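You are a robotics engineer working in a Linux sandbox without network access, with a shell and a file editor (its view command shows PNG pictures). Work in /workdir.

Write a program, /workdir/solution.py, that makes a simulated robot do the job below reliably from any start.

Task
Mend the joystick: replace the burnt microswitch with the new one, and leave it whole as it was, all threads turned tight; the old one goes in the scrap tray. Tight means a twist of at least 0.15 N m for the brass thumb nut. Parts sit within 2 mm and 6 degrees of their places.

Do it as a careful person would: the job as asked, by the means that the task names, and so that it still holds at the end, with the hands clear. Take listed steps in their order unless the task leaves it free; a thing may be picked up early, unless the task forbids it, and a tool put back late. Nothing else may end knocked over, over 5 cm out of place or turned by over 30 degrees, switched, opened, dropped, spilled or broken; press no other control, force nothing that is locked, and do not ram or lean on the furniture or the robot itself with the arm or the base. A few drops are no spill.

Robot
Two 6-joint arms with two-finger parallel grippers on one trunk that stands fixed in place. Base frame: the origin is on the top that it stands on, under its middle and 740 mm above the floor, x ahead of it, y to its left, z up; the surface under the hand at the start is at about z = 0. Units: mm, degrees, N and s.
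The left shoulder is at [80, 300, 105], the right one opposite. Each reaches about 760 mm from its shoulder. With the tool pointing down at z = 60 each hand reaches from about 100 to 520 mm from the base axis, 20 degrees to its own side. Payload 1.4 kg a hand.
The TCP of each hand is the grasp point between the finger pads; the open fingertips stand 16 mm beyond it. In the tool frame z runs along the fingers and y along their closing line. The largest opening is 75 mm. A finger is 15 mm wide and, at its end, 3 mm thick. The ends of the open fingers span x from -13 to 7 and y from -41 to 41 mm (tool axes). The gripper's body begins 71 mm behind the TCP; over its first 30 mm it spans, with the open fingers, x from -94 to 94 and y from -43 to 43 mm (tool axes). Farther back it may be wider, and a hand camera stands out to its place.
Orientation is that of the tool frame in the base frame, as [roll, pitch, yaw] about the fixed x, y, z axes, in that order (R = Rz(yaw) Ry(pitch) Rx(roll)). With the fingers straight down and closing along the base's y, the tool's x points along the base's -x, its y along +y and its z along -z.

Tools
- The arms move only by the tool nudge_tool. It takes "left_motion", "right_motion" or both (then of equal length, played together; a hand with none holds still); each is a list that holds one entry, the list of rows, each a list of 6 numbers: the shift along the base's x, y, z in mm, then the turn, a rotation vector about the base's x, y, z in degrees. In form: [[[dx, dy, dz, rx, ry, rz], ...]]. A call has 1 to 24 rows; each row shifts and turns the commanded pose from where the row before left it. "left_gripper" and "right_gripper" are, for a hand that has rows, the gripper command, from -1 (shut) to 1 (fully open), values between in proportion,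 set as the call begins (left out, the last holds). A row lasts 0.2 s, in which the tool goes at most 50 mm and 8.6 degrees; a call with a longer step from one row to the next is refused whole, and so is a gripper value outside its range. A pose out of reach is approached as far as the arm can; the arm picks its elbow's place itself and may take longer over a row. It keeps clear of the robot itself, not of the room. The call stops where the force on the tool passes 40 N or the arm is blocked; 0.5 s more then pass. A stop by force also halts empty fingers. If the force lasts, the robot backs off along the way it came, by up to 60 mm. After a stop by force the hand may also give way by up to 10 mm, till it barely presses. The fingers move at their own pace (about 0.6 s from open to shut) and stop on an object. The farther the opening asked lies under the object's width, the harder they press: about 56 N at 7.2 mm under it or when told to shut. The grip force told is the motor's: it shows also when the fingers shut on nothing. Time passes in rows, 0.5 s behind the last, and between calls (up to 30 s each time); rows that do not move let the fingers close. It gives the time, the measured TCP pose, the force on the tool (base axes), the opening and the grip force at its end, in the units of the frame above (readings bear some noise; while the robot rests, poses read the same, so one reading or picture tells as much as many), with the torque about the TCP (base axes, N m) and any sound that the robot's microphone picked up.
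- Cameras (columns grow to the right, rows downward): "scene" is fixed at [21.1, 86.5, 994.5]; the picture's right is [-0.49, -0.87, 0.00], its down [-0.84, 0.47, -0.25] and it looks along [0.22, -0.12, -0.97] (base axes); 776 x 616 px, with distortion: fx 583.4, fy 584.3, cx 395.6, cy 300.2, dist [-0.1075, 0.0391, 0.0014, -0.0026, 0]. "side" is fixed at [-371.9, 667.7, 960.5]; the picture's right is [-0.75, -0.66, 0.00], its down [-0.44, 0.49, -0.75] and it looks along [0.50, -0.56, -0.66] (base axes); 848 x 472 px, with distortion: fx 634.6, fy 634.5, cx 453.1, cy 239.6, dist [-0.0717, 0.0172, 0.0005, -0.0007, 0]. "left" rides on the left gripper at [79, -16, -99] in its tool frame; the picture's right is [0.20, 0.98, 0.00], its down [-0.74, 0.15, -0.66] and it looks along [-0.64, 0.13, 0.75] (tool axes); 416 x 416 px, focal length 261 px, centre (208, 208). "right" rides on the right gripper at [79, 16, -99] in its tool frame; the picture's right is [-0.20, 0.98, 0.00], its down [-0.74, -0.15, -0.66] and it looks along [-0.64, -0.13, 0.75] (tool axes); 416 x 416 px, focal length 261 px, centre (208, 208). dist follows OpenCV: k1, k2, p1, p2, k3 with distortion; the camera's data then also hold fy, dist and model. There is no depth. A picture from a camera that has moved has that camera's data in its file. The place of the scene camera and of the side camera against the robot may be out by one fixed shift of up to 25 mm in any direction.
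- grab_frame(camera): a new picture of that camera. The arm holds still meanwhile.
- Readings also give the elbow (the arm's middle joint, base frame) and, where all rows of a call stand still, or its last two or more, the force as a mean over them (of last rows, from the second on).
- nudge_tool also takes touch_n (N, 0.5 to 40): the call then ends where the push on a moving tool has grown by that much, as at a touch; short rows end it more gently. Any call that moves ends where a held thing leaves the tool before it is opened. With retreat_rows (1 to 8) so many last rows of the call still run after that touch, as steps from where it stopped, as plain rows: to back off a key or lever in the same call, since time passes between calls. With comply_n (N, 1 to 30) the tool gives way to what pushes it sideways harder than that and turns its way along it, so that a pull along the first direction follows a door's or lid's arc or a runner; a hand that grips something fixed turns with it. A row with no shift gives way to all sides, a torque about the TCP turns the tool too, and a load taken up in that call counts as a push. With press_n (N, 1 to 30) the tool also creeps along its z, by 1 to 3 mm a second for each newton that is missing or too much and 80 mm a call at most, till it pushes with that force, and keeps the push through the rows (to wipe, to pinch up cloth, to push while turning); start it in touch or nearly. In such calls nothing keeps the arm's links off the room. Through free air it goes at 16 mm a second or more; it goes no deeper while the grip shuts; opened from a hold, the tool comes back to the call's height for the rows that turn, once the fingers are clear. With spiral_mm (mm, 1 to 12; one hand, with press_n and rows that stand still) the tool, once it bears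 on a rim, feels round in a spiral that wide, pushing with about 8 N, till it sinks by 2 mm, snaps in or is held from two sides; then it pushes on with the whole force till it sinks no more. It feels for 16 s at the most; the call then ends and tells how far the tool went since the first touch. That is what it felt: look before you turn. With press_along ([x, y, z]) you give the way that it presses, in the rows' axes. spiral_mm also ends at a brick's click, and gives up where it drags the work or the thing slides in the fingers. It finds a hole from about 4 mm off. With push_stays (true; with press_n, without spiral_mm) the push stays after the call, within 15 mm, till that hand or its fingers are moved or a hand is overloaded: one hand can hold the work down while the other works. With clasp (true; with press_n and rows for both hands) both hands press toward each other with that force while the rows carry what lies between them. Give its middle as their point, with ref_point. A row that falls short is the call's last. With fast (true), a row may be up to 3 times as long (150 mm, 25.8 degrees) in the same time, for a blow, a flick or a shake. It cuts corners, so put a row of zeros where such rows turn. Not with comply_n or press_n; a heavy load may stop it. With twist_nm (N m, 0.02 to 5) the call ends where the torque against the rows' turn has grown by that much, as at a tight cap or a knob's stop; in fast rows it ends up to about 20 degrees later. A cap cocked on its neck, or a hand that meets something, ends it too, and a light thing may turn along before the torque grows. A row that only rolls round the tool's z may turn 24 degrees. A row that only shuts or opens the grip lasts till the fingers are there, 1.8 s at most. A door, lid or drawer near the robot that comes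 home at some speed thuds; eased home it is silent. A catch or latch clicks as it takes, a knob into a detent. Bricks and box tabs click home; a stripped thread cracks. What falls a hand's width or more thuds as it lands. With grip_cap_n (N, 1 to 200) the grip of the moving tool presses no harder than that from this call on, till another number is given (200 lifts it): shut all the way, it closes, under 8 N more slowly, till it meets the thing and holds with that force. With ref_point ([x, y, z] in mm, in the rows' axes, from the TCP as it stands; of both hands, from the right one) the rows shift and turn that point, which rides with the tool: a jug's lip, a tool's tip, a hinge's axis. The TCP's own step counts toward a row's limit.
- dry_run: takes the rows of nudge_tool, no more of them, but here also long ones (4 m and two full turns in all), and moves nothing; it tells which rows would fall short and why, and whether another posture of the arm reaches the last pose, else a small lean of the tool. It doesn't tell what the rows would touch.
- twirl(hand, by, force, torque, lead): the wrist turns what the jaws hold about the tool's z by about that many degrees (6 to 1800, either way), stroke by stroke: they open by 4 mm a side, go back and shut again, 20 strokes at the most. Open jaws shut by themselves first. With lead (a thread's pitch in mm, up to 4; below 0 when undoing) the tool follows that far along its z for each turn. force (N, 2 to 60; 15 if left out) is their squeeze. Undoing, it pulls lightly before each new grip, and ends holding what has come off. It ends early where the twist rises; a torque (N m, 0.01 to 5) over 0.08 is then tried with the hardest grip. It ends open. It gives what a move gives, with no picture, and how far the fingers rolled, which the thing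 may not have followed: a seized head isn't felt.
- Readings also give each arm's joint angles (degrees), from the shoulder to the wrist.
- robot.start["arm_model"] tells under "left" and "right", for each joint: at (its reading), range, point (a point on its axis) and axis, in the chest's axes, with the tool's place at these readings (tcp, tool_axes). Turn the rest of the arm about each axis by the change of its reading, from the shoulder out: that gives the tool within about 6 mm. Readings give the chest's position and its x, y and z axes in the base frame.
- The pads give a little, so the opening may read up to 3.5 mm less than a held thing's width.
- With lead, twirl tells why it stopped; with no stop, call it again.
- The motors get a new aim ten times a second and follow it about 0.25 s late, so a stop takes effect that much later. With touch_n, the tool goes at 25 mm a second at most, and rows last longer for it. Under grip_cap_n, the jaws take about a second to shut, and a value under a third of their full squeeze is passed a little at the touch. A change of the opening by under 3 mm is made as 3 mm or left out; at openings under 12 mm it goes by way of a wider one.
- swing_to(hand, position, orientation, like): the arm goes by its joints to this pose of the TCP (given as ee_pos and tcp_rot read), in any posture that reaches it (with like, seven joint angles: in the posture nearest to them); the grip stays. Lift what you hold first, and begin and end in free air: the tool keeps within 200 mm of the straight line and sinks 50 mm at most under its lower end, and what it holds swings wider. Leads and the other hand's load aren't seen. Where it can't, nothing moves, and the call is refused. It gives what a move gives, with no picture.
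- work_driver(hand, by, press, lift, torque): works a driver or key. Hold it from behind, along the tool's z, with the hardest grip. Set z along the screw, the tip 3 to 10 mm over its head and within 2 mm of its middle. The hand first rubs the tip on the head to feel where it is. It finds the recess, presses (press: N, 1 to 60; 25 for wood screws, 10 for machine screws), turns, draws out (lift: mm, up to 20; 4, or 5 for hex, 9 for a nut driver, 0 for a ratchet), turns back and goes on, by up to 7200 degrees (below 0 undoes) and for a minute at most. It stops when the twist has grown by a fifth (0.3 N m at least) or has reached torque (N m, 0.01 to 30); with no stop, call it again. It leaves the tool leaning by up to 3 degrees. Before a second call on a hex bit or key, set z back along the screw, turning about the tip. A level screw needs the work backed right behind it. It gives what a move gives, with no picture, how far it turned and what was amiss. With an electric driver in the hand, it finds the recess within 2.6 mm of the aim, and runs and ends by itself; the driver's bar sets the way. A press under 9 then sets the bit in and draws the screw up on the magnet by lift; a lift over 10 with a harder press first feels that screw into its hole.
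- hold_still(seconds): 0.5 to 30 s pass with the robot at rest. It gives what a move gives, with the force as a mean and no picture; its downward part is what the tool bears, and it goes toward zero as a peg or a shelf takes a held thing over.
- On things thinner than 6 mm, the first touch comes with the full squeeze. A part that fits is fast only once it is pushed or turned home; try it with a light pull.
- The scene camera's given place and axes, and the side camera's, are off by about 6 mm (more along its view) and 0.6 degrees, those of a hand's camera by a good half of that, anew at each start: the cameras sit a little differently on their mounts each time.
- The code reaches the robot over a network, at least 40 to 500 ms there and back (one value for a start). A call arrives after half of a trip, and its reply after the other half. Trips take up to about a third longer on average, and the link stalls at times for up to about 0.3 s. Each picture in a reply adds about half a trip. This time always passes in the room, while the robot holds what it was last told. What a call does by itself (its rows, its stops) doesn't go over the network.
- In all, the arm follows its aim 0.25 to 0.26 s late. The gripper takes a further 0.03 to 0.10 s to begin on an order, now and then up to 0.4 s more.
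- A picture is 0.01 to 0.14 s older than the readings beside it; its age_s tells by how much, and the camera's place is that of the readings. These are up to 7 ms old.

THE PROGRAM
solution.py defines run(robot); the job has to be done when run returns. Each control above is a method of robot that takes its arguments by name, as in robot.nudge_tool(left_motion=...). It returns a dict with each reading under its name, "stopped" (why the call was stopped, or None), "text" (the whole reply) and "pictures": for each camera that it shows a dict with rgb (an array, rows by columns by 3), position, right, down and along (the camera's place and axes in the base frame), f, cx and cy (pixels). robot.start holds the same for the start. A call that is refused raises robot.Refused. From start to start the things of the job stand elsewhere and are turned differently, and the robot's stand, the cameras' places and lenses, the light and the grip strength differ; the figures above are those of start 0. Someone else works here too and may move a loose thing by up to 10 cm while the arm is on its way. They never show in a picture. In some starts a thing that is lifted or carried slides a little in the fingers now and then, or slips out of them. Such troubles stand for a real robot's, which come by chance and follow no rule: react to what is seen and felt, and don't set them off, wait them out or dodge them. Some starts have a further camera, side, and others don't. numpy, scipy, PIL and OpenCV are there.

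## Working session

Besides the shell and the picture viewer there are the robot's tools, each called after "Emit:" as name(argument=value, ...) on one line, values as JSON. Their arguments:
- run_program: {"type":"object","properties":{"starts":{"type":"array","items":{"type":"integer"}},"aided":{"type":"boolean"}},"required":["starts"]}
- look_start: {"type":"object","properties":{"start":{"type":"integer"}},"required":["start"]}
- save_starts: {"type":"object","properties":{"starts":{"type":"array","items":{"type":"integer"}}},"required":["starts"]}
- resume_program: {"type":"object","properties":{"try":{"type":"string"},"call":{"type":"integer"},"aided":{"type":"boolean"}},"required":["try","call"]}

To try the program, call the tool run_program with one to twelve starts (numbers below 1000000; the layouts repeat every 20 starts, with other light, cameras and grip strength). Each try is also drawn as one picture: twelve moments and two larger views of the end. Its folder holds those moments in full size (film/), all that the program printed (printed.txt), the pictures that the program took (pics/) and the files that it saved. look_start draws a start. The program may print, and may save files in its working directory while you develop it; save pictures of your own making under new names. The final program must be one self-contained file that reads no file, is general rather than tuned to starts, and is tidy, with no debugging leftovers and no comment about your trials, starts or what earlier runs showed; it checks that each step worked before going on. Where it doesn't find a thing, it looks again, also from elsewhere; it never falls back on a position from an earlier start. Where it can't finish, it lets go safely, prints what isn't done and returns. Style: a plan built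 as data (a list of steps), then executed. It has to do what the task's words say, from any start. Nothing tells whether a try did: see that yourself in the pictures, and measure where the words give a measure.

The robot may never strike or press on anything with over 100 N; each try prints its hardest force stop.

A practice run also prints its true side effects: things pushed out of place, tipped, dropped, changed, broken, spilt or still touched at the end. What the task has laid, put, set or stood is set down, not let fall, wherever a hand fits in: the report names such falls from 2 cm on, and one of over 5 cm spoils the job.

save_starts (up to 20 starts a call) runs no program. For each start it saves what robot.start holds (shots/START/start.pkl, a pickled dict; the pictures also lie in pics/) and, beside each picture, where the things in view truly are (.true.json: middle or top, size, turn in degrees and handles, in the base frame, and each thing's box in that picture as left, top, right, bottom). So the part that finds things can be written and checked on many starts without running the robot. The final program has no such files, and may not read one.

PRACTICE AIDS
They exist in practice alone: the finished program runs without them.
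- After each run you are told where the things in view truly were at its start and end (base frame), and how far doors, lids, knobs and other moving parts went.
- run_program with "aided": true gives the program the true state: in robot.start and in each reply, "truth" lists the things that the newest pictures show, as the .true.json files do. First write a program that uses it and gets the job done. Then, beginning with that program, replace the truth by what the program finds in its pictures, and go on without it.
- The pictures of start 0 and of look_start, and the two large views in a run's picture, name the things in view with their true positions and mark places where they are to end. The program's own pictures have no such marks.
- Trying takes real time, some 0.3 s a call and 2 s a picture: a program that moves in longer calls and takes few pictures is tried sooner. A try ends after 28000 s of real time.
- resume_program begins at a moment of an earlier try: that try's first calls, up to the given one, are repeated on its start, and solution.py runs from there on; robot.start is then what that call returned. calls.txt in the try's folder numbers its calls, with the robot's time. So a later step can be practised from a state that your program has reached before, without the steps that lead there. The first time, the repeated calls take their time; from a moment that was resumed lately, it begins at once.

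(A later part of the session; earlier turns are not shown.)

```bash
cd /workdir; cat dev/c_vision.py dev/e_arm.py
```

```text
# ---------------------------------------------------------------- fitting shapes to pictures

def likeness(rgb, colour):
    """How well colours (1 is white) pass for the surface colours with these numbers, from 0 to 1."""
    rgb = np.maximum(rgb, 0).astype(np.float32)
    hsv = cv2.cvtColor(rgb.reshape(-1, 1, 3), cv2.COLOR_RGB2HSV).reshape(rgb.shape)
    hue, spread, s0, s1, v0, v1 = np.moveaxis(COLOUR_TABLE[colour], -1, 0)
    value = hsv[..., 2]
    saturation = hsv[..., 1] * value / (value + 0.05)
    off = (np.maximum(np.abs(wrap(hsv[..., 0] - hue)) - spread, 0) / 8) ** 2
    off = off + (np.maximum(np.maximum(s0 - saturation, saturation - s1), 0) / 0.08) ** 2
    off = off + (np.maximum(np.maximum(v0 - value, value - v1), 0) / (0.03 + 0.2 * value)) ** 2
    return np.exp(-0.5 * off)


class Picture:
    """A hand camera's picture. Shapes are given to it with their poses in the camera's frame."""

    def __init__(self, data):
        self.rgb = np.ascontiguousarray(data["rgb"] / 255.0, np.float32)
        self.f = data["f"]
        self.centre = np.array([data["cx"], data["cy"]]) - 0.5
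        self.size = np.array(self.rgb.shape[1::-1])
        self.read_pose = np.eye(4)
        axes = np.array([data["right"], data["down"], data["along"]]).T
        self.read_pose[:3, :3] = Rotation.from_matrix(axes).as_matrix()
        self.read_pose[:3, 3] = data["position"]

    def project(self, points):
        return points[..., :2] / np.maximum(points[..., 2:], 1.0) * self.f + self.centre

    def rays(self, pixels):
        return np.concatenate([(pixels - self.centre) / self.f, np.ones((*pixels.shape[:-1], 1))], axis=-1)

    def within(self, pixels, margin=2):
        return np.all((pixels >= margin) & (pixels <= self.size - 1 - margin), axis=-1)

    def sample(self, pixels):
        grid = pixels.reshape(len(pixels), -1, 2).astype(np.float32)
        colours = cv2.remap(self.rgb, grid[..., 0], grid[..., 1], cv2.INTER_LINEAR, borderMode=cv2.BORDER_REPLICATE)
        return colours.reshape(*pixels.shape[:-1], 3)

    def trace(self, pixels, bodies):
        """Depth, colour, face and body number of what the pixels should show."""
        rays = self.rays(pixels)
        depth = np.full(len(rays), np.inf)
        colour, face, body = np.zeros(len(rays), int), np.full(len(rays), -1), np.full(len(rays), -1)
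        for k, (shape, T) in enumerate(bodies):
            d, c, f = shape.hit(inv(T)[:3, 3], rays @ T[:3, :3])
            nearer = d < depth
            depth[nearer], colour[nearer], face[nearer], body[nearer] = d[nearer], c[nearer], f[nearer], k
        return depth, colour, face, body


class Outline:
    """The pieces of edge of some bodies that a picture should show, and the edges found near them."""

    def __init__(self, picture, bodies, others, reach, veils=()):
        mid, half, n1, n2 = (np.vstack([getattr(s, name) @ T[:3, :3].T for s, T in bodies])
                             for name in ("mid", "half", "n1", "n2"))
        mid += np.vstack([np.tile(T[:3, 3], (len(s.mid), 1)) for s, T in bodies])
        kind, inside = (np.concatenate([getattr(s, name) for s, _ in bodies]) for name in ("kind", "inside"))
        f1, f2 = -np.sum(n1 * unit(mid), axis=1), -np.sum(n2 * unit(mid), axis=1)
        facing = np.select([kind == SHARP, kind == SMOOTH], [np.maximum(f1, f2) > 0, f1 * f2 < 0], f1 > 0.1)
        at = picture.project(mid)
        span = picture.project(mid + half) - at
        keep = np.flatnonzero(facing & (mid[:, 2] > 15) & picture.within(at, 4) & (norm(span, axis=1) > 0.4))
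        across = unit(span[keep]) @ [[0, 1], [-1, 0]]
        probes = np.vstack([at[keep], at[keep] - 1.5 * across, at[keep] + 1.5 * across])
        depth, colour, face, body = (a.reshape(3, -1) for a in picture.trace(probes, [*bodies, *others]))
        z = mid[keep, 2]
        marked = kind[keep] == MARK
        seen = depth[0] > z - 1.0
        seen &= marked | (face[1] != face[2]) | (body[1] != body[2])
        seen &= np.all((body[1:] < len(bodies)) | (depth[1:] > z - 8), axis=0)
        for shift in ((0, 0), (4, 0), (-4, 0), (0, 4)) if veils else ():
            seen &= picture.trace(at[keep] + shift, veils)[0] > z
        inward = np.sum((picture.project(mid[keep] + n2[keep]) - at[keep]) * across, axis=1) > 0
        colour[1] = np.where(marked & ~inward, inside[keep], colour[1])
        colour[2] = np.where(marked & inward, inside[keep], colour[2])
        self.index = keep = keep[seen]
        self.points, self.at, self.span, self.across = mid[keep], at[keep], span[keep], across[seen]
        self.colours = colour[1:, seen]
        crease = (self.colours[0] == self.colours[1]) & (self.colours[0] != COLOUR["any"])
        self.weight = np.minimum(norm(self.span, axis=1) / 3.0, 1.0) * np.where(crease, 0.35, 1.0)
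        self.picture = picture
        if len(keep):
            self.find_edges(reach)

    def find_edges(self, reach, most=6):
        steps = np.arange(-reach - 3, reach + 3.01, 0.5)
        count = np.arange(len(self.at))[:, None]
        line = self.at[:, None] + steps[:, None] * self.across[:, None]
        band = line[:, :, None] + np.linspace(-0.8, 0.8, 5)[:, None] * self.span[:, None, None]
        profile = self.picture.sample(band).mean(axis=2)
        slope = norm(gaussian_filter1d(profile, 1.4, axis=1, order=1), axis=2) * 2
        slope *= self.picture.within(line, 1)
        before, after = profile[:, :-8], profile[:, 8:]
        left, middle, right = slope[:, 3:-5], slope[:, 4:-4], slope[:, 5:-3]
        strength = (middle / (0.012 + 0.07 * np.maximum(before.max(axis=2), after.max(axis=2)))) ** 3
        worth = strength / (1 + strength) * ((middle > left) & (middle >= right))
        worth *= 0.1 + 0.9 * likeness(before, self.colours[0][:, None])
        worth *= 0.1 + 0.9 * likeness(after, self.colours[1][:, None])
        place = steps[4:-4] + 0.25 * (left - right) / np.minimum(left - 2 * middle + right, -1e-9)
        best = np.argsort(-worth, axis=1)[:, :most + reach // 4]
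        self.worth = worth[count, best]
        self.place = np.where(self.worth > 0, place[count, best], 0.0)

    def rates(self, frame):
        """Pixels that each piece goes across itself for a shift or turn of the bodies in that frame's axes."""
        x, y, z = self.points.T
        u, v = self.across.T
        by_shift = self.picture.f * np.c_[u / z, v / z, -(u * x + v * y) / z ** 2]
        by_turn = np.radians(np.cross(self.points - frame[:3, 3], by_shift))
        return np.c_[by_shift @ frame[:3, :3], by_turn @ frame[:3, :3]]

    def match(self, offsets, blur):
        """Score of the pieces at these offsets, with the edge that each is drawn to and how firmly."""
        near = self.worth * np.exp(-0.5 * ((self.place - offsets[..., None]) / blur) ** 2)
        total = near.sum(axis=-1)
        aim = (near * self.place).sum(axis=-1) / (total + 1e-12)
        score = np.log1p(np.minimum(total, 1.0) / 0.08) @ self.weight
        return score, aim, self.weight * total / (total + 0.08)


@dataclass
class Fit:
    """Where a frame lies in the camera's frame, and how much of the outline was found there."""
    T: np.ndarray
    share: float = 0.0
    amount: float = 0.0
    step: np.ndarray = None        # from the guess, in its own axes
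    sureness: np.ndarray = None    # inverse covariance of what the picture tells about that step
    told: np.ndarray = None        # the sureness times the step that the picture alone tells
    outline: Outline = None

    @property
    def good(self):
        return self.share > 0.42 and self.amount > 4


def fit(picture, parts, guess, doubt, others=(), veils=(), evidence=0.35):
    """Fit parts (shapes with poses in a frame) to a picture.

    guess is the frame's pose in the camera's frame; doubt is the covariance of its shift and turn in its own axes.
    """
    spread = np.linalg.cholesky(doubt + 1e-8 * np.eye(6))
    state, outline = np.zeros(6), None
    random = np.random.default_rng(0)
    for stage in range(4):
        T = guess @ pose(*np.split(spread @ state, 2))
        bodies = [(shape, T @ place) for shape, place in parts]
        outline = Outline(picture, bodies, others, 3, veils)
        if len(outline.at) < 6:
            return Fit(guess)
        rates = outline.rates(T) @ spread
        sway = np.sqrt(np.mean(np.sum(rates ** 2, axis=1)))
        starts, blurs = state[None], (0.9, 0.7, 0.6, 0.6)
        if stage == 0 or (stage == 1 and sway > 4):
            scale = 1.0 if stage == 0 else 2.5 / sway
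            outline.find_edges(int(np.clip(3.5 * sway * scale + 2, 4, 48)))
            starts, blur = seek(outline, rates, state, scale, sway * scale, random, evidence)
            blurs = np.geomspace(blur, 0.8, 8)
        for blur in blurs:
            _, aim, grip = outline.match((starts - state) @ rates.T, blur)
            pull = rates.T * grip[:, None] * evidence / blur ** 2
            starts = np.linalg.solve(pull @ rates + np.eye(6), pull @ (aim + rates @ state)[..., None])[..., 0]
        score, _, grip = outline.match((starts - state) @ rates.T, blurs[-1])
        best = np.argmax(evidence * score - 0.5 * np.sum(starts ** 2, axis=1))
        state, grip = starts[best], grip[best]
    rates = outline.rates(T)
    sureness = rates.T * grip @ rates * evidence / 0.6 ** 2
    step = spread @ state
    told = np.linalg.solve(spread.T, state) + sureness @ step
    return Fit(guess @ pose(*np.split(step, 2)), grip.sum() / outline.weight.sum(), grip.sum(), step, sureness, told, outline)


def seek(outline, rates, state, scale, sway, random, evidence):
    """The most promising of many trial states."""
    blur = float(np.clip(sway / 4, 1.0, 3.0))
    steps = np.arange(-52, 52.01, 0.5)
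    near = outline.worth[:, None] * np.exp(-0.5 * ((outline.place[:, None] - steps[:, None]) / blur) ** 2)
    table = np.log1p(np.minimum(near.sum(axis=2), 1.0) / 0.08) * outline.weight[:, None]
    trials = state + scale * random.normal(size=(int(np.clip(400 * sway, 200, 4000)), 6)) * 1.2
    trials[0] = state
    cells = np.clip(np.rint(((trials - state) @ rates.T + 52) * 2).astype(int), 0, len(steps) - 1)
    score = evidence * table[np.arange(len(table)), cells].sum(axis=1) - 0.5 * np.sum(trials ** 2, axis=1)
    return trials[np.r_[0, np.argsort(-score)[:24]]], blur


def paint(picture, bodies, others):
    """How well the pixels that the bodies should cover have their colours: for each colour (share, pixels)."""
    corners = picture.project(np.vstack([apply(T, np.vstack(shape.corners)) for shape, T in bodies]))
    low, high = (np.clip(end, 0, picture.size - 1) for end in (corners.min(axis=0), corners.max(axis=0)))
    step = max(0.7, norm(high - low) / 120)
    pixels = np.stack(np.meshgrid(*(np.arange(a, b + 0.1, step) for a, b in zip(low, high))), axis=-1).reshape(-1, 2)
    _, colour, _, body = picture.trace(pixels, [*bodies, *others])
    like, own = likeness(picture.sample(pixels), colour), (body >= 0) & (body < len(bodies))
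    return {name: (like[own & (colour == k)].mean(), np.sum(own & (colour == k)) * step ** 2)
            for name, k in COLOUR.items() if name != "any" and np.any(own & (colour == k))}


def paint_share(painted):
    """One figure for all colours, in which small patches count as much as large ones."""
    shares, weights = np.array([(share, min(area / 20, 1)) for share, area in painted.values()] + [(0, 0.01)]).T
    return shares @ weights / weights.sum()


# ---------------------------------------------------------------- arm kinematics

JOINTS = [0, 1, 3, 4, 5, 6]


class Chain:
    def __init__(self, start, hand):
        model = start["arm_model"][hand]
        self.at = np.array(model["at"])[JOINTS]
        self.range = np.array(model["range"])[JOINTS]
        self.points = np.array(model["point"])[JOINTS] + start["chest position"]
        self.axes = unit(np.array(model["axis"])[JOINTS])
        self.tool = pose(np.array(model["tcp"]) + start["chest position"])
        self.tool[:3, :3] = Rotation.from_matrix(np.array(model["tool_axes"]).T).as_matrix()

    def frames(self, q):
        """The tool's pose, and a point on each joint's axis with that axis."""
        R, p = np.eye(3), np.zeros(3)
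        points, axes = np.empty((6, 3)), np.empty((6, 3))
        for k in range(6):
            points[k], axes[k] = R @ self.points[k] + p, R @ self.axes[k]
            R = R @ cv2.Rodrigues(self.axes[k] * np.radians(q[k] - self.at[k]))[0]
            p = points[k] - R @ self.points[k]
        T = np.eye(4)
        T[:3, :3], T[:3, 3] = R, p
        return T @ self.tool, points, axes

    def forward(self, q):
        return self.frames(q)[0]

    def jacobian(self, q):
        T, points, axes = self.frames(q)
        return T, np.vstack([np.radians(np.cross(axes, T[:3, 3] - points).T), axes.T])

    def inverse(self, T, q):
        """Joint angles for a pose, from q on; None if it is out of reach."""
        q = np.array(q, float)
        for _ in range(30):
            now, J = self.jacobian(q)
            miss = gap(T, now)
            if np.abs(miss).max() < 2e-3:
                return q
            step = np.linalg.solve(J.T @ J + 1e-4 * np.eye(6), J.T @ miss)
            q += step * min(1.0, 25 / np.abs(step).max())
        return None
```

```bash
cd /workdir; cat dev/f_hand.py
```

```text
# ---------------------------------------------------------------- one arm with its gripper and camera

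FRICTION_LAG = np.array([0.2, 0.45, 0.42, 0.23, 0.2, 0.32])   # degrees that a joint trails its command
GEAR_PLAY = np.array([0.14, 0.03, 0.03, 0.03, 0.03, 0.03])   # degrees that a link trails its motor

# What the readings miss: joint offsets, the arm's stand, the tool's seat, gear play and a remainder of the place.
ERROR_MEAN = np.r_[0, 0.4, 0, 0.6, 0, 0, 2.5, 0, 0, 0, -0.35, 0, 0, 0, -1.5, 0, 0, 0, -GEAR_PLAY, np.zeros(6)]
ERROR_SPREAD = np.r_[0.5, 0.8, 0.8, 2.4, 1.8, 2.6, 3.5, 3.5, 1.5, 0.4, 0.4, 0.5, 1, 1, 1, 0.4, 0.4, 0.4,
                     0.05, 0.03, 0.03, 0.03, 0.03, 0.03, 0.7, 0.7, 0.7, 0.25, 0.25, 0.25]
REMAINDER = slice(24, 30)


class Trouble(Exception):
    """A step did not go as it should."""


class Belief:
    """How far the arms' errors and the things' poses may be off, as one covariance."""

    def __init__(self):
        self.doubt, self.members = np.zeros((0, 0)), []

    def enrol(self, member, doubt):
        self.members.append(member)
        self.doubt = block_diag(self.doubt, doubt)
        return np.arange(len(self.doubt) - len(doubt), len(self.doubt))

    def loosen(self, span, spread, kept=1.0):
        self.doubt[span] *= kept
        self.doubt[:, span] *= kept
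        self.doubt[span, span] += np.square(spread)


def carry(frame, point):
    """Takes a shift and turn in a frame's own axes to the shift and turn of a point in the outer axes."""
    R = frame[:3, :3]
    return np.block([[R, np.radians(np.cross(R.T, point - frame[:3, 3]).T)], [np.zeros((3, 3)), R]])


def tool_at(p, yaw, lean=0.0):
    """The tool with its fingers down and its camera looking toward yaw; lean swings the fingers that way."""
    return pose(p, (0, 0, yaw)) @ pose(turn=(0, 180 - lean, 0))


def heading(T):
    """The way that the tool's camera looks, seen from above."""
    return np.degrees(np.arctan2(T[1, 1], T[0, 1])) - 90


def eased(count):
    """Shares of a way for that many rows, with a soft start and end."""
    shares = np.linspace(0, 1, count + 1)[1:]
    return 0.5 * shares + 0.25 * (1 - np.cos(np.pi * shares))


def between(A, B, share):
    return moved(A, gap(B, A) * share)


class Hand:
    """Moves by true poses of the tool: it learns from pictures how far the readings are off."""

    def __init__(self, robot, name, belief):
        self.robot, self.name, self.belief = robot, name, belief
        self.side = 1 if name == "left" else -1
        self.chain = Chain(robot.start, name)
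        self.q = np.array(robot.start[name + "_joint angles"])[JOINTS]
        spread = np.diag(ERROR_SPREAD)   # the tool's place is read far better than its joints' offsets alone would leave it
        spread[6:8, :6] = -self.chain.jacobian(self.q)[1][:2] * ERROR_SPREAD[:6]
        self.error, self.span = ERROR_MEAN.copy(), belief.enrol(self, spread @ spread.T)
        self.lag = np.c_[np.zeros(6), FRICTION_LAG]
        self.lag_doubt = np.array([np.diag([0.3, 0.15]) ** 2] * 6)
        self.play = np.zeros(6)
        self.read(robot.start)
        self.lose_command()
        self.mount, self.mount_weight = nominal_mount(name), 0.0
        self.held = None

    # --- readings

    def read(self, reply):
        T = pose(reply[self.name + "_ee_pos"])
        T[:3, :3] = Rotation.from_euler("xyz", reply[self.name + "_tcp_rot"], degrees=True).as_matrix()
        q = self.chain.inverse(T, np.array(reply[self.name + "_joint angles"])[JOINTS])
        self.play = np.clip(self.play + (q - self.q) / GEAR_PLAY, -1, 1)
        kept = np.exp(-norm(q - self.q) / 40)
        self.error[REMAINDER] *= kept
        self.belief.loosen(self.span[REMAINDER], ERROR_SPREAD[REMAINDER] * np.sqrt(1 - kept ** 2), kept)
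        self.q, self.reply = q, reply
        self.width = reply[self.name + "_grip_width"]
        self.force = np.array(reply[self.name + "_contact_force"])
        self.squeeze = reply[self.name + "_gripper_force"]
        self.twist = reply[self.name + "_ft_torque"][2]

    def adjust(self, step):
        self.error += step

    def lose_command(self):
        """After a call that ends early, the command is only known to be near the arm."""
        self.command = self.chain.forward(self.q)
        self.lag[:, 0] = 0
        self.lag_doubt[:, 0, 1] = self.lag_doubt[:, 1, 0] = 0
        self.lag_doubt[:, 0, 0] = 1.0

    def true_pose(self, q=None, play=None):
        q, play = self.q if q is None else q, self.play if play is None else play
        joints, stand, seat, plays, remainder = self.error.reshape(5, 6)
        foot = pose(self.chain.points[0])
        T = self.chain.forward(q + joints + plays * play) @ pose(seat[:3], seat[3:])
        return moved(moved(foot, stand) @ inv(foot) @ T, remainder)

    def error_rates(self):
        T, J = self.chain.jacobian(self.q)
        return np.hstack([J, carry(pose(self.chain.points[0]), T[:3, 3]), carry(T, T[:3, 3]), J * self.play, np.eye(6)])

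    def bearing(self, point):
        x, y = point[:2] - self.chain.points[0, :2]
        return np.degrees(np.arctan2(y, x))

    def distance(self, point):
        return norm(point[:2] - self.chain.points[0, :2])

    def joints_for(self, T, q=None, play=None, give=0.2, margin=1.2):
        """Readings of the joints that put the tool truly at a pose, its axes within give degrees; else None."""
        if q is None:
            bearing, senses = self.bearing(T[:3, 3]), np.sign(self.chain.axes[:, 2])
            q = [senses[0] * bearing, 20, 85, 60, 90, senses[5] * wrap(heading(T) - bearing)]
        low, high = (self.chain.range + [margin, -margin]).T
        q, weights = np.clip(q, low, high), np.array([1, 1, 1, 0.1, 0.1, 0.1])
        for _ in range(25):
            miss = gap(T, self.true_pose(q, play))
            J = self.chain.jacobian(q)[1] * weights[:, None]
            for _ in range(3):
                step = np.linalg.solve(J.T @ J + 1e-5 * np.eye(6), J.T @ (miss * weights))
                blocked = ((q <= low) & (step < 0)) | ((q >= high) & (step > 0))
                if not blocked.any():
                    break
                J[:, blocked] = 0
            if np.abs(step).max() < 0.003:
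                break
            q = np.clip(q + step * min(1.0, 25 / np.abs(step).max()), low, high)
        return q if norm(miss[:3]) < 0.3 and norm(miss[3:]) < give else None

    def joints_along(self, poses, give):
        """Joint readings for one pose after another, with the gears' play taken up."""
        path, q, play = [], self.q, self.play
        for T in poses:
            aim = self.joints_for(T, q, play, give)
            if aim is None:
                raise Trouble(f"the {self.name} arm does not reach")
            slid = np.clip(play + (aim - q) / GEAR_PLAY, -1, 1)
            q, play = aim - self.error[18:24] * (slid - play), slid
            path.append(q)
        return path

    # --- moving

    def send(self, commands, opening=None, **options):
        """Play commanded poses as rows. Tells whether all were played."""
        rows = [gap(B, A).tolist() for A, B in zip([self.command, *commands], commands)]
        if opening is not None:
            options[self.name + "_gripper"] = float(np.clip(opening / 37.5 - 1, -1, 1))
        self.read(self.robot.nudge_tool(**{self.name + "_motion": [rows]}, **options))
        self.command = commands[-1]
        cut_short = self.reply["stopped"] or any("out of reach" in key for key in self.reply)
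        if cut_short:
            self.lose_command()
        if self.held and self.squeeze < 2.5:
            part = self.held
            part.hand_to(None)
            part.lost = True
            raise Trouble(f"the {part.name} slipped out of the fingers")
        return not cut_short

    def follow(self, path, free=True, steady=False, wait=0, **options):
        """Go through joint readings, a row each, with each joint's command led by its friction.

        A free move touches nothing, so it shows that friction. A steady one keeps the leads as they are.
        """
        lead, last, way = self.chain.inverse(self.command, self.q) - self.q, self.q.copy(), np.zeros(6)
        longest = 3 if options.get("fast") else 1
        commands = [self.command] * wait
        for q in path:
            going = np.abs(q - last) > 0.04
            way[going], last[going] = np.sign(q - last)[going], q[going]
            lead = lead if steady else np.where(way != 0, self.lag[:, 0] + way * self.lag[:, 1], lead)
            command = self.chain.forward(np.clip(last + lead, *(self.chain.range + [0.3, -0.3]).T))
            before = commands[-1] if commands else self.command
            step = gap(command, before)
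            parts = int(max(norm(step[:3]) / 49, norm(step[3:]) / 8.5) / longest) + 1
            commands += [between(before, command, (k + 1) / parts) for k in range(parts)]
        start = self.q
        for k in range(0, len(commands), 24):
            if not self.send(commands[k:k + 24], **options):
                return False
        if free:
            self.learn_lag(last + lead - self.q, way, norm(self.q - start))
        return True

    def learn_lag(self, seen, way, travel):
        if np.abs((seen - self.lag[:, 0] - way * self.lag[:, 1]) * way).max() > 1.0:
            return
        self.lag_doubt += np.diag([0.02 ** 2 + (0.004 * travel) ** 2, 0.025 ** 2 + (0.001 * travel) ** 2])
        for k in np.flatnonzero(way):
            h = np.array([1, way[k]])
            gain = self.lag_doubt[k] @ h / (h @ self.lag_doubt[k] @ h + 0.08 ** 2)
            self.lag[k] += gain * (seen[k] - h @ self.lag[k])
            self.lag_doubt[k] -= np.outer(gain, h @ self.lag_doubt[k])
        self.lag[:, 1] = np.clip(self.lag[:, 1], 0.3 * FRICTION_LAG, 2.5 * FRICTION_LAG)

    def line(self, T, pace=20.0, give=4.0, **options):
        """Go straight to a true pose, at about pace mm a row."""
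        here = self.true_pose()
        step = gap(T, here)
        count = int(np.ceil(1.3 * max(norm(step[:3]) / pace, norm(step[3:]) / 6) + 0.7))
        return self.follow(self.joints_along([between(here, T, share) for share in eased(count)], give), **options)

    def sweep(self, way, **options):
        """Go through joint readings without a halt."""
        way = np.array([self.q, *way])
        lengths = [0.0]
        for a, b in zip(way, way[1:]):
            step = gap(self.chain.forward(a), self.chain.forward(b))
            lengths.append(lengths[-1] + max(norm(step[:3]) / 36, norm(step[3:]) / 6.4, np.abs(a - b).max() / 8, 1e-3))
        reached = eased(int(lengths[-1] * 1.05) + 2) * lengths[-1]
        return self.follow(np.array([np.interp(reached, lengths, column) for column in way.T]).T, **options)

    def settle(self, T, within=0.6, tries=4, **options):
        """Go to a true pose and trim what the joints' friction leaves."""
        for _ in range(tries):
            miss = gap(T, self.true_pose())
            if norm(miss[:3]) < within and norm(miss[3:]) < within:
                return True
            self.line(T, **options)
        return norm(gap(T, self.true_pose())[:3]) < 2 * within

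    def come_down(self, T):
        """Go to a true pose from a little above, with every joint under way, so that each time it ends alike."""
        above, end = self.joints_along([raised(T, 7), T], 8)
        J = self.chain.jacobian(end)[1]
        above = above + (0.6, 0, 0, 0, -0.9 * np.sign(J[:2, 0] @ J[:2, 4]), 1.5)
        self.follow([*np.linspace(self.q, above, 4)[1:], *(above + (end - above) * s for s in eased(5))], free=False)

    def jaws(self, opening, **options):
        self.send([self.command], opening, **options)
        return self.width

    # --- seeing

    def look(self):
        """A picture taken with the arm at rest."""
        for _ in range(3):
            picture = Picture(self.robot.grab_frame(camera=self.name)["pictures"][self.name])
            expected = self.chain.forward(self.q) @ nominal_mount(self.name)
            if norm(gap(picture.read_pose, expected)[:3]) < 2.5:
                break
            self.send([self.command])
        return picture

    def camera(self):
        return self.true_pose() @ self.mount

    def own_parts(self):
        """The fingers and the palm in the camera's frame."""
        return [(shape, inv(self.mount) @ T) for shape, T in [*fingers_at(max(self.width, 0)), (PALM, np.eye(4))]]

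    def find_mount(self, picture):
        """Where the camera sits on the hand, from the fingers' outline."""
        found = fit(picture, fingers_at(self.width), inv(nominal_mount(self.name)), np.diag([3, 3, 3, 0.25, 0.25, 0.25]) ** 2)
        if found.share > 0.3:
            self.mount_weight += found.amount
            self.mount = between(self.mount, inv(found.T), found.amount / self.mount_weight)
```

```bash
cd /workdir; cat dev/g_bench.py dev/h_finder.py
```

```text
# ---------------------------------------------------------------- what stands where

SIGHT_NOISE = np.diag([0.15] * 3 + [0.05] * 3) ** 2
CREEP = np.array([0.3, 0.3, 0, 0, 0, 0.1])      # what a loose thing may move between two looks
SHOVE = np.array([3.0, 3.0, 0, 0, 0, 2.0])      # and when it has been pushed or put down
REST = ((210, 430, 190), -40)                   # place and heading of the left tool; the right one's are mirrored
STATIONS = (((230, 290, 200), -90), ((230, 110, 200), -90), ((170, 170, 200), -15), ((330, 130, 190), -110),
            ((200, 230, 200), 50), ((130, 120, 200), -110))   # likewise, to look round from


class Thing:
    """A rigid thing. Its place is given in the frame of what bears it: a hand, another thing or the room."""

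    def __init__(self, belief, name, kind, place=None, bearer=None):
        self.belief, self.name, self.kind, self.shape = belief, name, kind, kind.shape
        self.place, self.bearer, self.lost = place, bearer, place is None
        self.seat = place.copy() if bearer else None
        self.span = belief.enrol(self, np.zeros((6, 6)))

    def true_pose(self):
        return self.place if self.bearer is None else self.bearer.true_pose() @ self.place

    def heart(self):
        return self.true_pose() @ pose(self.shape.heart)

    def base(self):
        """The thing that it is part of, else itself."""
        return self.bearer if isinstance(self.bearer, Thing) else self

    def placed(self):
        return self.base().place is not None

    def hand_to(self, bearer, T=None, doubt=np.zeros(6)):
        T = self.true_pose() if T is None else T
        if isinstance(self.bearer, Hand):
            self.bearer.held = None
        if isinstance(bearer, Hand):
            bearer.held = self
        self.bearer, self.place = bearer, T if bearer is None else inv(bearer.true_pose()) @ T
        self.lost = False
        self.belief.loosen(self.span, self.telling(doubt), kept=0.0)

    def telling(self, doubt):
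        """A doubt without the turn of a round thing, which nothing shows."""
        return np.array(doubt, float) * [1, 1, 1, 1, 1, self.kind.symmetry > 0]

    def adjust(self, step):
        if step.any():
            self.place = self.place @ pose(self.shape.heart) @ pose(step[:3], step[3:]) @ pose(-self.shape.heart)


class Bench:
    """The two hands and the things round them: sees them and keeps clear of them."""

    def __init__(self, robot):
        self.belief = Belief()
        self.hands = [Hand(robot, name, self.belief) for name in HANDS]
        self.things = []
        self.add("robot's stand", STAND, np.eye(4))

    def add(self, *arguments):
        self.things.append(Thing(self.belief, *arguments))
        return self.things[-1]

    def other(self, hand):
        return self.hands[hand is self.hands[0]]

    def group(self, thing):
        return [thing] + [t for t in self.things if t.bearer is thing]

    # --- seeing

    def scenery(self, hand, left_out=()):
        """The other things as this hand's camera sees them: those that stand, and those that go with the hand."""
        to_camera = inv(hand.camera())
        rest = [t for t in self.things if t not in left_out and t.placed() and not t.base().lost]
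        standing = [(t.shape, to_camera @ t.true_pose()) for t in rest if t.bearer is not hand]
        carried = [(t.shape, to_camera @ t.true_pose()) for t in rest if t.bearer is hand]
        return standing + [(WHOLE_HAND, to_camera @ self.other(hand).true_pose())], hand.own_parts() + carried

    def match(self, hand, picture, group, doubt):
        """Fit things that move as one with the first of them; the doubt is in its axes, about its heart."""
        frame = group[0].heart()
        parts = [(t.shape, inv(frame) @ t.true_pose()) for t in group]
        doubt = np.diag(np.square(group[0].telling(doubt))) if np.ndim(doubt) == 1 else doubt
        return fit(picture, parts, inv(hand.camera()) @ frame, doubt, *self.scenery(hand, group))

    def colours(self, hand, picture, thing, T=None):
        """How well the picture shows a thing's colours at a pose."""
        T = thing.true_pose() if T is None else T
        return paint(picture, [(thing.shape, inv(hand.camera()) @ T)], sum(self.scenery(hand, [thing]), []))

    def rates(self, hand, thing):
        """How a standing thing would seem to move for each error that the belief holds."""
        rates = np.zeros((6, len(self.belief.doubt)))
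        rates[:, hand.span] = -np.linalg.solve(carry(thing.heart(), hand.true_pose()[:3, 3]), hand.error_rates())
        rates[:, thing.span] = np.eye(6)
        return rates

    def sight(self, hand, thing, picture):
        """Fit a standing thing with all that it bears, and learn from it."""
        self.belief.loosen(thing.span, thing.telling(CREEP))
        rates = self.rates(hand, thing)
        doubt = 2 * rates @ self.belief.doubt @ rates.T + np.diag([1.0] * 3 + [0.3] * 3) ** 2
        found = self.match(hand, picture, self.group(thing), doubt)
        if found.good:
            self.learn(hand, thing, found)
        return found.good

    def learn(self, hand, thing, found):
        """Share what a fit tells between the thing's pose and the arm's error; a surprise is put down to the thing."""
        rates = self.rates(hand, thing)
        for again in (True, False):
            spread = self.belief.doubt @ rates.T
            together = rates @ spread + SIGHT_NOISE
            blend = np.linalg.inv(np.eye(6) + found.sureness @ together)
            pull = blend @ found.told
            if not again or pull @ together @ pull < 20:
                break
            self.belief.loosen(thing.span, thing.telling(SHOVE))
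        for member in self.belief.members:
            member.adjust(spread[member.span] @ pull)
        self.belief.doubt -= spread @ blend @ found.sureness @ spread.T
        self.belief.doubt = (self.belief.doubt + self.belief.doubt.T) / 2

    def watch(self, hand, thing):
        """Look at a standing thing, which has to be where it is believed to be."""
        for _ in range(2):
            picture = hand.look()
            if self.sight(hand, thing, picture):
                return picture
            self.belief.loosen(thing.span, thing.telling(SHOVE))
        thing.lost = True
        raise Trouble(f"the {thing.name} is not where it was")

    def watch_held(self, hand, picture):
        """Correct the pose of the held part in the hand; it may have slid or swung between the pads."""
        part = hand.held
        axes = block_diag(*[part.place[:3, :3]] * 2)
        round_one = part.kind.symmetry == 0
        firm = (0.8, 0.3, 0.3, 0.3, 0.4, 0.7 * (not round_one))
        slid = (3.0, 0.4, 3.0, 0.5, 5.0, 1.0 * (not round_one))
        found, wider = (self.match(hand, picture, [part], axes.T @ np.diag(np.square(d)) @ axes) for d in (firm, slid))
        if wider.good and wider.share > found.share + 0.08:
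            found = wider
        if found.good:
            part.adjust(found.step)
        return found.good

    # --- keeping clear

    def clearance(self, hand, T, opening, left_out=(), load=True):
        """How far the hand at this pose, with what it holds, stays from everything else."""
        points = hand_hull(opening)
        if load and hand.held:
            points = np.vstack([points, apply(hand.held.place, hand.held.shape.mid)])
        points = apply(T, points)
        standing = [(t.shape, t.true_pose()) for t in self.things if t.placed() and t is not hand.held and t not in left_out]
        standing.append((WHOLE_HAND, self.station(self.other(hand))))
        return min(points[:, 2].min(), *(shape.distance(apply(inv(T), points)) for shape, T in standing))

    def station(self, hand, station=REST):
        (x, y, z), yaw = station
        return tool_at((x, hand.side * y, z), hand.side * yaw, 10)

    def route(self, hand, goal, opening, give):
        """The lowest way up, across and down that keeps clear, as joint readings."""
        end = hand.joints_for(goal, give=give)
        if end is None:
            raise Trouble(f"the {hand.name} arm does not reach")
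        ends = [(T, self.clearance(hand, T, opening), [q]) for q in (hand.q, end) for T in [hand.true_pose(q)]]

        def lack(a, b):
            """How much room is lacking between two postures, over what their ends leave."""
            count = int(np.abs(b - a)[:4].max() / 2.5 + np.abs(b - a)[5] / 12) + 3
            poses = [hand.true_pose(q) for q in np.linspace(a, b, count)[1:]]
            need = [min(14, *(room - 2 + 0.25 * norm(gap(T, E)[:2]) + 0.04 * abs(T - E)[2, 3] for E, room, _ in ends)) for T in poses]
            return max(n - self.clearance(hand, T, opening) for n, T in zip(need, poses))

        best, upright = (np.inf, None), 0.0
        for height in (0, 60, 95, 130, 155, 180, 205, 230):
            for T, _, steps in ends:
                q = hand.joints_for(raised(T, height - T[2, 3]), steps[-1], give=35) if T[2, 3] < height - 3 else None
                if q is not None:
                    upright = max(upright, lack(steps[-1], q))
                    steps.append(q)
            up, down = ends[0][2], ends[1][2][::-1]
            best = min(best, (max(upright, lack(up[-1], down[0])), up[1:] + down), key=lambda offer: offer[0])
            if best[0] <= upright:
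                break
        if best[0] > 8:
            raise Trouble(f"no clear way for the {hand.name} arm")
        return best[1]

    def travel(self, hand, goal, opening=None, give=4.0):
        """Take a hand to a pose, after the other one has gone to its rest."""
        self.rest(self.other(hand))
        self.go(hand, goal, opening, give)

    def rest(self, hand):
        if norm(gap(hand.true_pose(), self.station(hand))[:3]) > 30:
            self.go(hand, self.station(hand), None, 35)

    def go(self, hand, goal, opening, give):
        for _ in range(2):
            if hand.sweep(self.route(hand, goal, max(hand.width, opening or 0), give), opening=opening):
                return
        raise Trouble(f"the {hand.name} arm was stopped on its way")


# ---------------------------------------------------------------- finding things

CELL = 2.0
GROUND = np.stack(np.meshgrid(np.arange(-60, 540, CELL), np.arange(-480, 480, CELL)), axis=-1)


def from_above(picture, camera, z, hiding):
    """The picture laid on a level plane: the colours of its cells, and which of them are in plain view."""
    points = apply(inv(camera), np.dstack([GROUND, np.full(GROUND.shape[:2], z)]))
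    pixels = picture.project(points)
    coarse = np.stack(np.meshgrid(*(np.arange(2.0, n, 4) for n in picture.size)), axis=-1)
    depth = picture.trace(coarse.reshape(-1, 2), hiding)[0].reshape(coarse.shape[:2])
    cells = np.clip(pixels // 4, 0, np.array(depth.shape[::-1]) - 1).astype(int)
    seen = picture.within(pixels) & (points[..., 2] > 30) & (norm(points, axis=-1) < 650)
    return picture.sample(pixels), seen & (depth[cells[..., 1], cells[..., 0]] > points[..., 2] + 14)


def patch_places(colours, seen, kind, most=3):
    """Where the view from above has a patch of the size and colour of a kind's top: (x, y, yaw), the best first.

    A kind with a label is told by that: a bright patch that is dark all round.
    """
    like = likeness(colours, np.full(seen.shape, COLOUR[kind.colour]))
    brightness, darkest = colours.max(axis=-1), colours.min(axis=-1)
    reach = int(norm(kind.size[:2]) / 2 / CELL) + 8
    offsets = np.stack(np.meshgrid(*[np.arange(-reach, reach + 1) * CELL] * 2), axis=-1)

    def mean(values, window):
        total, count = (cv2.filter2D(np.float32(a), -1, np.float32(window), borderType=cv2.BORDER_CONSTANT)
                        for a in (values * seen, seen))
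        return total / np.maximum(count, 0.7 * window.sum())

    yaws = np.arange(0, 180, 12) if kind.symmetry else [0]
    scores = []
    for yaw in yaws:
        own = np.abs(offsets @ flat(0, 0, 0, yaw)[:2, :2])
        out = (own - np.array(kind.size[:2]) / 2).max(axis=-1) if kind.symmetry else norm(own, axis=-1) - kind.size[0] / 2
        if kind.label:
            rim = np.uint8((out > -3.8) & (out < -1.2))
            level = (cv2.dilate(brightness, rim) + mean(brightness, rim)) / 2
            bright = mean(darkest, (own - np.array(kind.label) / 2).max(axis=-1) < -1)
            scores.append(1.3 * (bright - level) / (bright + 0.1) * (mean(like, rim) > 0.3))
        else:
            scores.append(mean(like, out < -0.5) - 0.8 * mean(like, (out > 3) & (out < 11)))
    best, places = np.max(scores, axis=0), []
    while len(places) < most and best.max() > 0.3:
        cell = np.unravel_index(best.argmax(), best.shape)
        places.append((*GROUND[cell], yaws[np.argmax([score[cell] for score in scores])]))
        best[norm(GROUND - GROUND[cell], axis=-1) < 0.7 * min(kind.size[:2])] = 0
    return places


@dataclass
class Sighting:
    agrees: float        # how well edges and colours agree with the picture, from 0 to 1
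    T: np.ndarray        # the thing's pose
    guess: np.ndarray    # the pose that the fit began from
    found: Fit


class Finder(Bench):
    """Looks for things whose places are not known."""

    def __init__(self, robot):
        super().__init__(robot)
        self.board = self.add("board", BOARD)
        self.beyond = self.add("room beyond the board", BEYOND)
        self.joystick = self.add("joystick", JOYSTICK)

    def on_board(self, points):
        """How far inside the board's rim these points lie."""
        inside = np.array(self.board.kind.size[:2]) / 2 - np.abs(apply(inv(self.board.place), points)[..., :2])
        return inside.min(axis=-1)

    def map_board(self, pictures):
        """The board is the large blue patch in the two hands' pictures. The hands stay on this side of its far edge."""
        blue = np.zeros(GROUND.shape[:2], np.uint8)
        for hand, picture in zip(self.hands, pictures):
            colours, seen = from_above(picture, hand.camera(), BOARD_TOP, hand.own_parts())
            seen &= hand.side * GROUND[..., 1] > -60
            blue |= seen & (likeness(colours, np.full(seen.shape, COLOUR["blue"])) > 0.5)
        count, labels, stats, _ = cv2.connectedComponentsWithStats(cv2.morphologyEx(blue, cv2.MORPH_OPEN, np.ones((7, 7))))
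        large = [k for k in range(1, count) if stats[k, cv2.CC_STAT_AREA] * CELL ** 2 > 8000]
        if not large:
            raise Trouble("the board is not in view")
        (x, y), _, yaw = cv2.minAreaRect(GROUND[np.isin(labels, large)].astype(np.float32))
        self.board.hand_to(None, flat(x, y, 0, wrap(yaw, 90)), (10, 10, 0.1, 0.02, 0.02, 2))
        self.beyond.place = None
        for hand, picture in zip(self.hands, pictures):
            self.sight(hand, self.board, picture)
        self.beyond.hand_to(None, self.board.place)

    def levels(self, point):
        """The heights that a thing near this point may stand at."""
        inside = self.on_board(np.r_[point[:2], 0]) if self.board.placed() else 0.0
        return [z for z, possible in ((BOARD_TOP, inside > -25), (0.0, inside < 25)) if possible]

    def rate(self, hand, picture, thing, guess):
        """Fit a thing from a guessed pose, whose distance from the camera is the least sure."""
        before, thing.place = thing.place, guess
        ray = apply(inv(thing.heart()), hand.camera()[:3, 3])
        doubt = np.diag(np.square(thing.telling((3, 3, 2, 1.5, 1.5, 6)))) + block_diag(np.outer(ray, ray) * 0.03 ** 2, np.zeros((3, 3)))
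        found = self.match(hand, picture, self.group(thing), doubt)
        thing.adjust(found.step if found.good else np.zeros(6))
        lost, thing.lost = thing.lost, False
        agrees = found.good * found.share * paint_share(self.colours(hand, picture, self.uppermost(thing)))
        if found.good:
            agrees *= np.exp(-0.02 * found.step @ np.linalg.solve(doubt + 1e-6 * np.eye(6), found.step))
        T = flat(*thing.place[:2, 3], guess[2, 3], yaw_of(thing.place))
        thing.place, thing.lost = before, lost
        return Sighting(agrees, T, guess, found)

    def uppermost(self, thing):
        """The highest of the large parts of a thing, which is what shows from above."""
        large = [t for t in self.group(thing) if t is thing or min(t.kind.size[:2]) > 40]
        return max(large, key=lambda t: t.kind.size[2] + (t is not thing) * (t.bearer is thing and t.place[2, 3]))

    def guesses(self, hand, thing, top, yaw, height):
        """The poses of a thing whose top, at this height over its foot, seems to lie at a point."""
        eye = hand.camera()[:3, 3]
        if thing.placed():
            yaw = yaw_of(thing.place) + wrap(yaw - yaw_of(thing.place), 180)
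        for z in self.levels(top):
            p = eye + (top - eye) * (z + height - eye[2]) / (top[2] - eye[2])
            for turn in (0, 180)[:1 + (thing.kind.symmetry == 360)]:
                yield flat(p[0], p[1], z, yaw + turn)

    def spot(self, hand, picture, thing):
        """Where a picture seems to show a thing, the likeliest place first."""
        upper = self.uppermost(thing)
        height = upper.kind.size[2] + (upper.place[2, 3] if upper is not thing else 0)
        hiding = sum(self.scenery(hand, [*self.group(thing), self.board]), [])
        sightings = []
        for x, y, yaw in patch_places(*from_above(picture, hand.camera(), BOARD_TOP + height, hiding), upper.kind):
            guesses = self.guesses(hand, thing, np.array([x, y, BOARD_TOP + height]), wrap(yaw, 180), height)
            sightings.append(max((self.rate(hand, picture, thing, guess) for guess in guesses), key=lambda s: s.agrees))
        return sorted((s for s in sightings if s.agrees > 0.2), key=lambda s: -s.agrees)

    def over(self, hand, point, yaw, height):
        """Take a hand to where its camera has a point in plain view, from about this height."""
        yaw = hand.bearing(point) + np.clip(wrap(yaw - hand.bearing(point)), -100, 100)
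        for rise in range(height, 230, 25):
            T = tool_at(apply(flat(*point[:2], point[2] + rise, yaw), (25 - 0.4 * (rise - 40), 0, 0)), yaw, 10)
            q = hand.joints_for(T, give=25)
            if q is not None and self.clearance(hand, hand.true_pose(q), hand.width) > 14:
                self.travel(hand, T, give=25)
                return True
        return False

    def close_look(self, thing, T):
        """Look for a thing from just above a pose where it may be, and again if it shows elsewhere or poorly."""
        for turn in (0, -70, 60):
            thing.place = T
            top, height = thing.heart()[:3, 3], 40 + int(0.3 * max(thing.kind.size))
            hand = next((hand for hand in sorted(self.hands, key=lambda hand: hand.distance(top))
                         if self.over(hand, top, hand.bearing(top) + hand.side * turn, height)), None)
            sightings = self.spot(hand, hand.look(), thing) if hand else []
            if sightings and sightings[0].agrees > 0.5 and norm(gap(sightings[0].T, T)[:2]) < 35:
                thing.hand_to(None, sightings[0].guess, (30, 30, 0.3, 0.1, 0.1, 20))
                self.learn(hand, thing, sightings[0].found)
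                return True
            if sightings:
                T = sightings[0].T
            elif turn:
                break
        return False

    def find(self, thing):
        """Make sure of a thing's place: if it is lost, look where it was, and then from station to station."""
        if not thing.lost:
            return
        last = thing.place
        if last is not None and self.close_look(thing, last):
            return
        for hand, goal in self.outlooks(last):
            self.travel(hand, goal, give=35)
            for sighting in self.spot(hand, hand.look(), thing)[:2]:
                if self.close_look(thing, sighting.T):
                    return
        raise Trouble(f"the {thing.name} is nowhere to be seen")

    def outlooks(self, near):
        """The hands with their stations, first those that are nearest to a pose."""
        outlooks = [(hand, self.station(hand, station)) for station in STATIONS for hand in self.hands]
        return outlooks if near is None else sorted(outlooks, key=lambda outlook: norm(gap(outlook[1], near)[:2]))
```

```bash
cd /workdir; cat dev/i_carry.py dev/k_plan.py
```

```text
# ---------------------------------------------------------------- picking up and setting down

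SQUEEZE = 3.5      # by which the jaws are told to shut further than the part lets them


def grips(kind):
    """Poses of the tool, in a part's frame, that hold it; each with what speaks against it."""
    costs = {-90: 0, 90: 60 * (kind.symmetry == 360)} if kind.symmetry else dict.fromkeys(range(0, 360, 30), 0)
    costs.update({0: 500, 180: 500} if kind.across else {})
    for rank, lean in enumerate(kind.leans):
        for yaw, cost in costs.items():
            T = tool_at((0, 0, 0), yaw, lean)
            tip = (0, 0, kind.tip_gap + 5.7 * abs(np.sin(np.radians(lean))))
            yield cost + 40 * rank, moved(T, tip - apply(T, (0, 0, TIP)))


def widths(kind, grip):
    """What a part may measure between the pads, the most first."""
    return kind.across if kind.across and abs(grip[1, 1]) > 0.7 else kind.size[:1]


def strain(hand, tool):
    """What speaks against a pose of the tool: a long or very short reach and a wrist rolled far round."""
    reach, roll = hand.distance(tool[:3, 3]), abs(wrap(heading(tool) - hand.bearing(tool[:3, 3])))
    return (1.4 if tool[2, 3] > 80 else 0.6) * max(reach - 290, 0) + max(190 - reach, 0) + 0.1 * roll + max(roll - 95, 0)


class Carrier(Finder):
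    """Takes parts from place to place."""

    def headroom(self, part, T):
        """How far a part has to go straight up from this pose to be free."""
        for thing in self.things:
            if thing.kind is JOYSTICK and thing.placed():
                x, y, z = (inv(thing.true_pose()) @ T)[:3, 3]
                if max(abs(x), abs(y)) < 60 and z > HOUSING_TOP - 5:
                    return 5 + (PEG_HEIGHT if part.kind.symmetry == 360 else max(STUD_TOP - z, 0))
        return 20.0

    def effort(self, hand, part, T, grip, room):
        """What speaks against a hand coming down with a grip on a part at this pose, that far from other things."""
        tool, opening = T @ grip, widths(part.kind, grip)[0] + part.kind.room
        above = raised(tool, self.headroom(part, T))
        q = hand.joints_for(tool, give=0.3, margin=3)
        if q is None or hand.joints_for(above, q, give=1.2) is None:
            return np.inf
        low, high = (self.clearance(hand, U, opening, [part, self.board], load=False) for U in (tool, above))
        if min(low, high) < room or apply(tool, HAND_BODY)[:, 2].min() < BOARD_TOP + 10:
            return np.inf
        return strain(hand, tool) + 8 * max(14 - high, 0)

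    def way(self, part, goals, hands=None, room=0.8, start=None):
        """The best hand, grip and goal for taking a part to one of some goals (cost, pose); else None."""
        if start is None and isinstance(part.bearer, Hand):
            holds = [(0, part.bearer, inv(part.place))] * (part.bearer in (hands or self.hands))
        else:
            start = part.true_pose() if start is None else start
            holds = [(cost + self.effort(hand, part, start, grip, 0.8), hand, grip)
                     for hand in hands or self.hands for cost, grip in grips(part.kind)]
        holds, goals = [hold for hold in holds if hold[0] < np.inf], iter(goals)
        while holds and (batch := list(islice(goals, 30))):
            offers = [(a + b + strain(hand, T @ grip), hand, grip, T) for a, hand, grip in holds for b, T in batch]
            for _, hand, grip, T in sorted(offers, key=lambda offer: offer[0])[:150]:
                if self.effort(hand, part, T, grip, room) < np.inf:
                    return hand, grip, T
        return None

    def free_places(self, part, near):
        """Poses on the board where a part would lie well apart from all else: (cost, pose), the nearest first."""
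        sx, sy, _ = np.array(self.board.kind.size) / 2
        cells = apply(self.board.place, [(x, y, BOARD_TOP) for x in np.arange(-sx, sx, 12) for y in np.arange(-sy, sy, 15)])
        others = [t for t in self.things if t.placed() and t.bearer is None and t not in (part, self.board, self.beyond)]
        spread = np.linspace(-0.5, 0.5, 7)
        footprint = np.array([(x, y, 0.5) for x in spread for y in spread]) * part.kind.size
        for p in cells[np.argsort(norm(cells[:, :2] - near[:2], axis=1))]:
            for yaw in range(0, 180, 45):
                T = flat(*p, yaw_of(self.board.place) + yaw)
                points = apply(T, footprint)
                if self.on_board(points).min() > 10 and all(
                        t.shape.distance(apply(inv(t.true_pose()), points)) > (29 if t.kind.leans and not t.kind.size[0] > 40 else 14)
                        for t in others):
                    yield from ((norm(p[:2] - near[:2]), T @ flat(0, 0, 0, turn)) for turn in (0, 180))

    def fetch(self, part, goals, hands=None, room=0.8):
        """Get a part into a hand that can take it to one of the goals, if need be by way of the board."""
        self.locate(part)
        way = self.way(part, goals(), hands, room)
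        if way is None:
            middle = np.array([self.board.place[0, 3] - 60, np.clip(part.true_pose()[1, 3], -60, 60)])
            halts = (halt for halt in islice(self.free_places(part, middle), 600) if self.way(part, goals(), hands, room, halt[1]))
            relay = self.way(part, halts, room=8)
            if relay is None:
                raise Trouble(f"no hand can take the {part.name} to its place")
            self.pick(part, *relay[:2])
            self.set_down(part, relay[2])
            return self.fetch(part, goals, hands, room)
        self.pick(part, *way[:2])
        return way[2]

    def locate(self, part):
        self.find(part.base())

    def pick(self, part, hand, grip):
        if part.bearer is hand:
            return
        base, width = part.base(), widths(part.kind, grip)[0]
        self.travel(hand, raised(part.true_pose() @ grip, part.kind.size[2] + 12), width + part.kind.room)
        self.watch(hand, base)
        hand.settle(raised(part.true_pose() @ grip, part.kind.size[2] + 3), 1.5, 2, pace=6)
        hand.line(part.true_pose() @ grip, 4)
        self.watch(hand, base)
        hand.settle(part.true_pose() @ grip, 0.8, 3)
        self.clasp(hand, part, grip)
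        hand.line(raised(hand.true_pose(), self.headroom(part, part.true_pose())), 3.5, free=False)
        if not self.watch_held(hand, hand.look()):
            print(f"The {part.name} does not show clearly in the hand.")

    def clasp(self, hand, part, grip):
        """Shut the jaws on a part; they bring it into their middle."""
        opening = hand.width
        for width in widths(part.kind, grip):
            hand.jaws(width - SQUEEZE)
            if hand.squeeze >= 4:
                break
        if hand.squeeze < 4 or hand.width > widths(part.kind, grip)[0] + 2:
            hand.jaws(opening)
            hand.line(raised(hand.true_pose(), part.kind.size[2] + 10), 6, give=15, free=False)
            part.base().lost = True
            raise Trouble(f"the fingers missed the {part.name}")
        self.belief.loosen(part.base().span, part.base().telling(2 * CREEP))
        part.hand_to(hand)
        part.place[1, 3] -= apply(part.place, part.shape.heart)[1]

    def sink(self, hand, T, short):
        """Go gently down toward a pose. Tells whether the hand got to within that much of it."""
        hand.line(T, 2.5, free=False, steady=True)
        return hand.true_pose()[2, 3] - T[2, 3] < short

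    def release(self, hand, bearer, T, doubt=np.zeros(6)):
        """Let go of the held part, which now lies at this pose, and draw the hand up."""
        part, tool = hand.held, hand.true_pose()
        hand.line(raised(tool, 0.3), free=False)
        part.hand_to(bearer, T, doubt)
        hand.jaws(hand.width + part.kind.room + 1)
        hand.line(raised(tool, part.kind.size[2] + 12), 5, give=12, free=False)

    def lower(self, hand, T):
        """Bring the held part down on to a level top, to about this pose."""
        part = hand.held
        self.watch_held(hand, hand.look())
        hand.line(raised(T @ inv(part.place), 4), 6)
        for depth in range(2, 14, 3):
            if not self.sink(hand, raised(T @ inv(part.place), -depth), 1.5):
                break
        x, y = part.true_pose()[:2, 3]
        return flat(x, y, T[2, 3], yaw_of(part.true_pose()))

    def set_down(self, part, T):
        hand = part.bearer
        self.travel(hand, raised(T @ inv(part.place), 18))
        self.release(hand, None, self.lower(hand, T), (1.5, 1.5, 0.1, 0.1, 0.1, 1.5))
        self.watch(hand, part)


# ---------------------------------------------------------------- the plan

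PLAN = [
    ("survey", None, "look over the bench"),
    ("unscrew", "left nut", "take off the left thumb nut"),
    ("unscrew", "right nut", "take off the right thumb nut"),
    ("park", "dust guard", "lift off the dust guard"),
    ("park", "gate plate", "lift off the gate plate"),
    ("park", "link board", "lift off the link board"),
    ("identify", "new switch", "tell which switch is burnt"),
    ("scrap", "burnt switch", "lay the burnt switch in the scrap tray"),
    ("mount", "new switch", "put in the new switch"),
    ("mount", "link board", "put back the link board"),
    ("mount", "gate plate", "put back the gate plate"),
    ("mount", "dust guard", "put back the dust guard"),
    ("screw_on", "right nut", "screw on the right thumb nut"),
    ("screw_on", "left nut", "screw on the left thumb nut"),
    ("tighten", "left nut", "tighten the left thumb nut"),
    ("tighten", "right nut", "tighten the right thumb nut"),
    ("review", None, "look over the result"),
    ("withdraw", None, "take the hands clear"),
]
TRIES = 5


def attempt(mender, skill, name, troubles):
    """Do a step, again if need be. Tells whether it is done."""
    for _ in range(TRIES):
        try:
            getattr(mender, skill)(*([mender.named(name)] if name else []))
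            return True
        except troubles as trouble:
            print(f"Trouble: {trouble}.")
        try:
            mender.recover()
        except troubles as trouble:
            print(f"Trouble: {trouble}.")
    return False


def run(robot):
    mender, troubles = Mender(robot), (Trouble, robot.Refused)
    for k, (skill, name, _) in enumerate(PLAN):
        if not attempt(mender, skill, name, troubles):
            for skill in ("let_go", "withdraw"):
                attempt(mender, skill, None, troubles)
            print("Not done:", "; ".join(words for _, _, words in PLAN[k:]))
            return
    print("The joystick is mended.")
```

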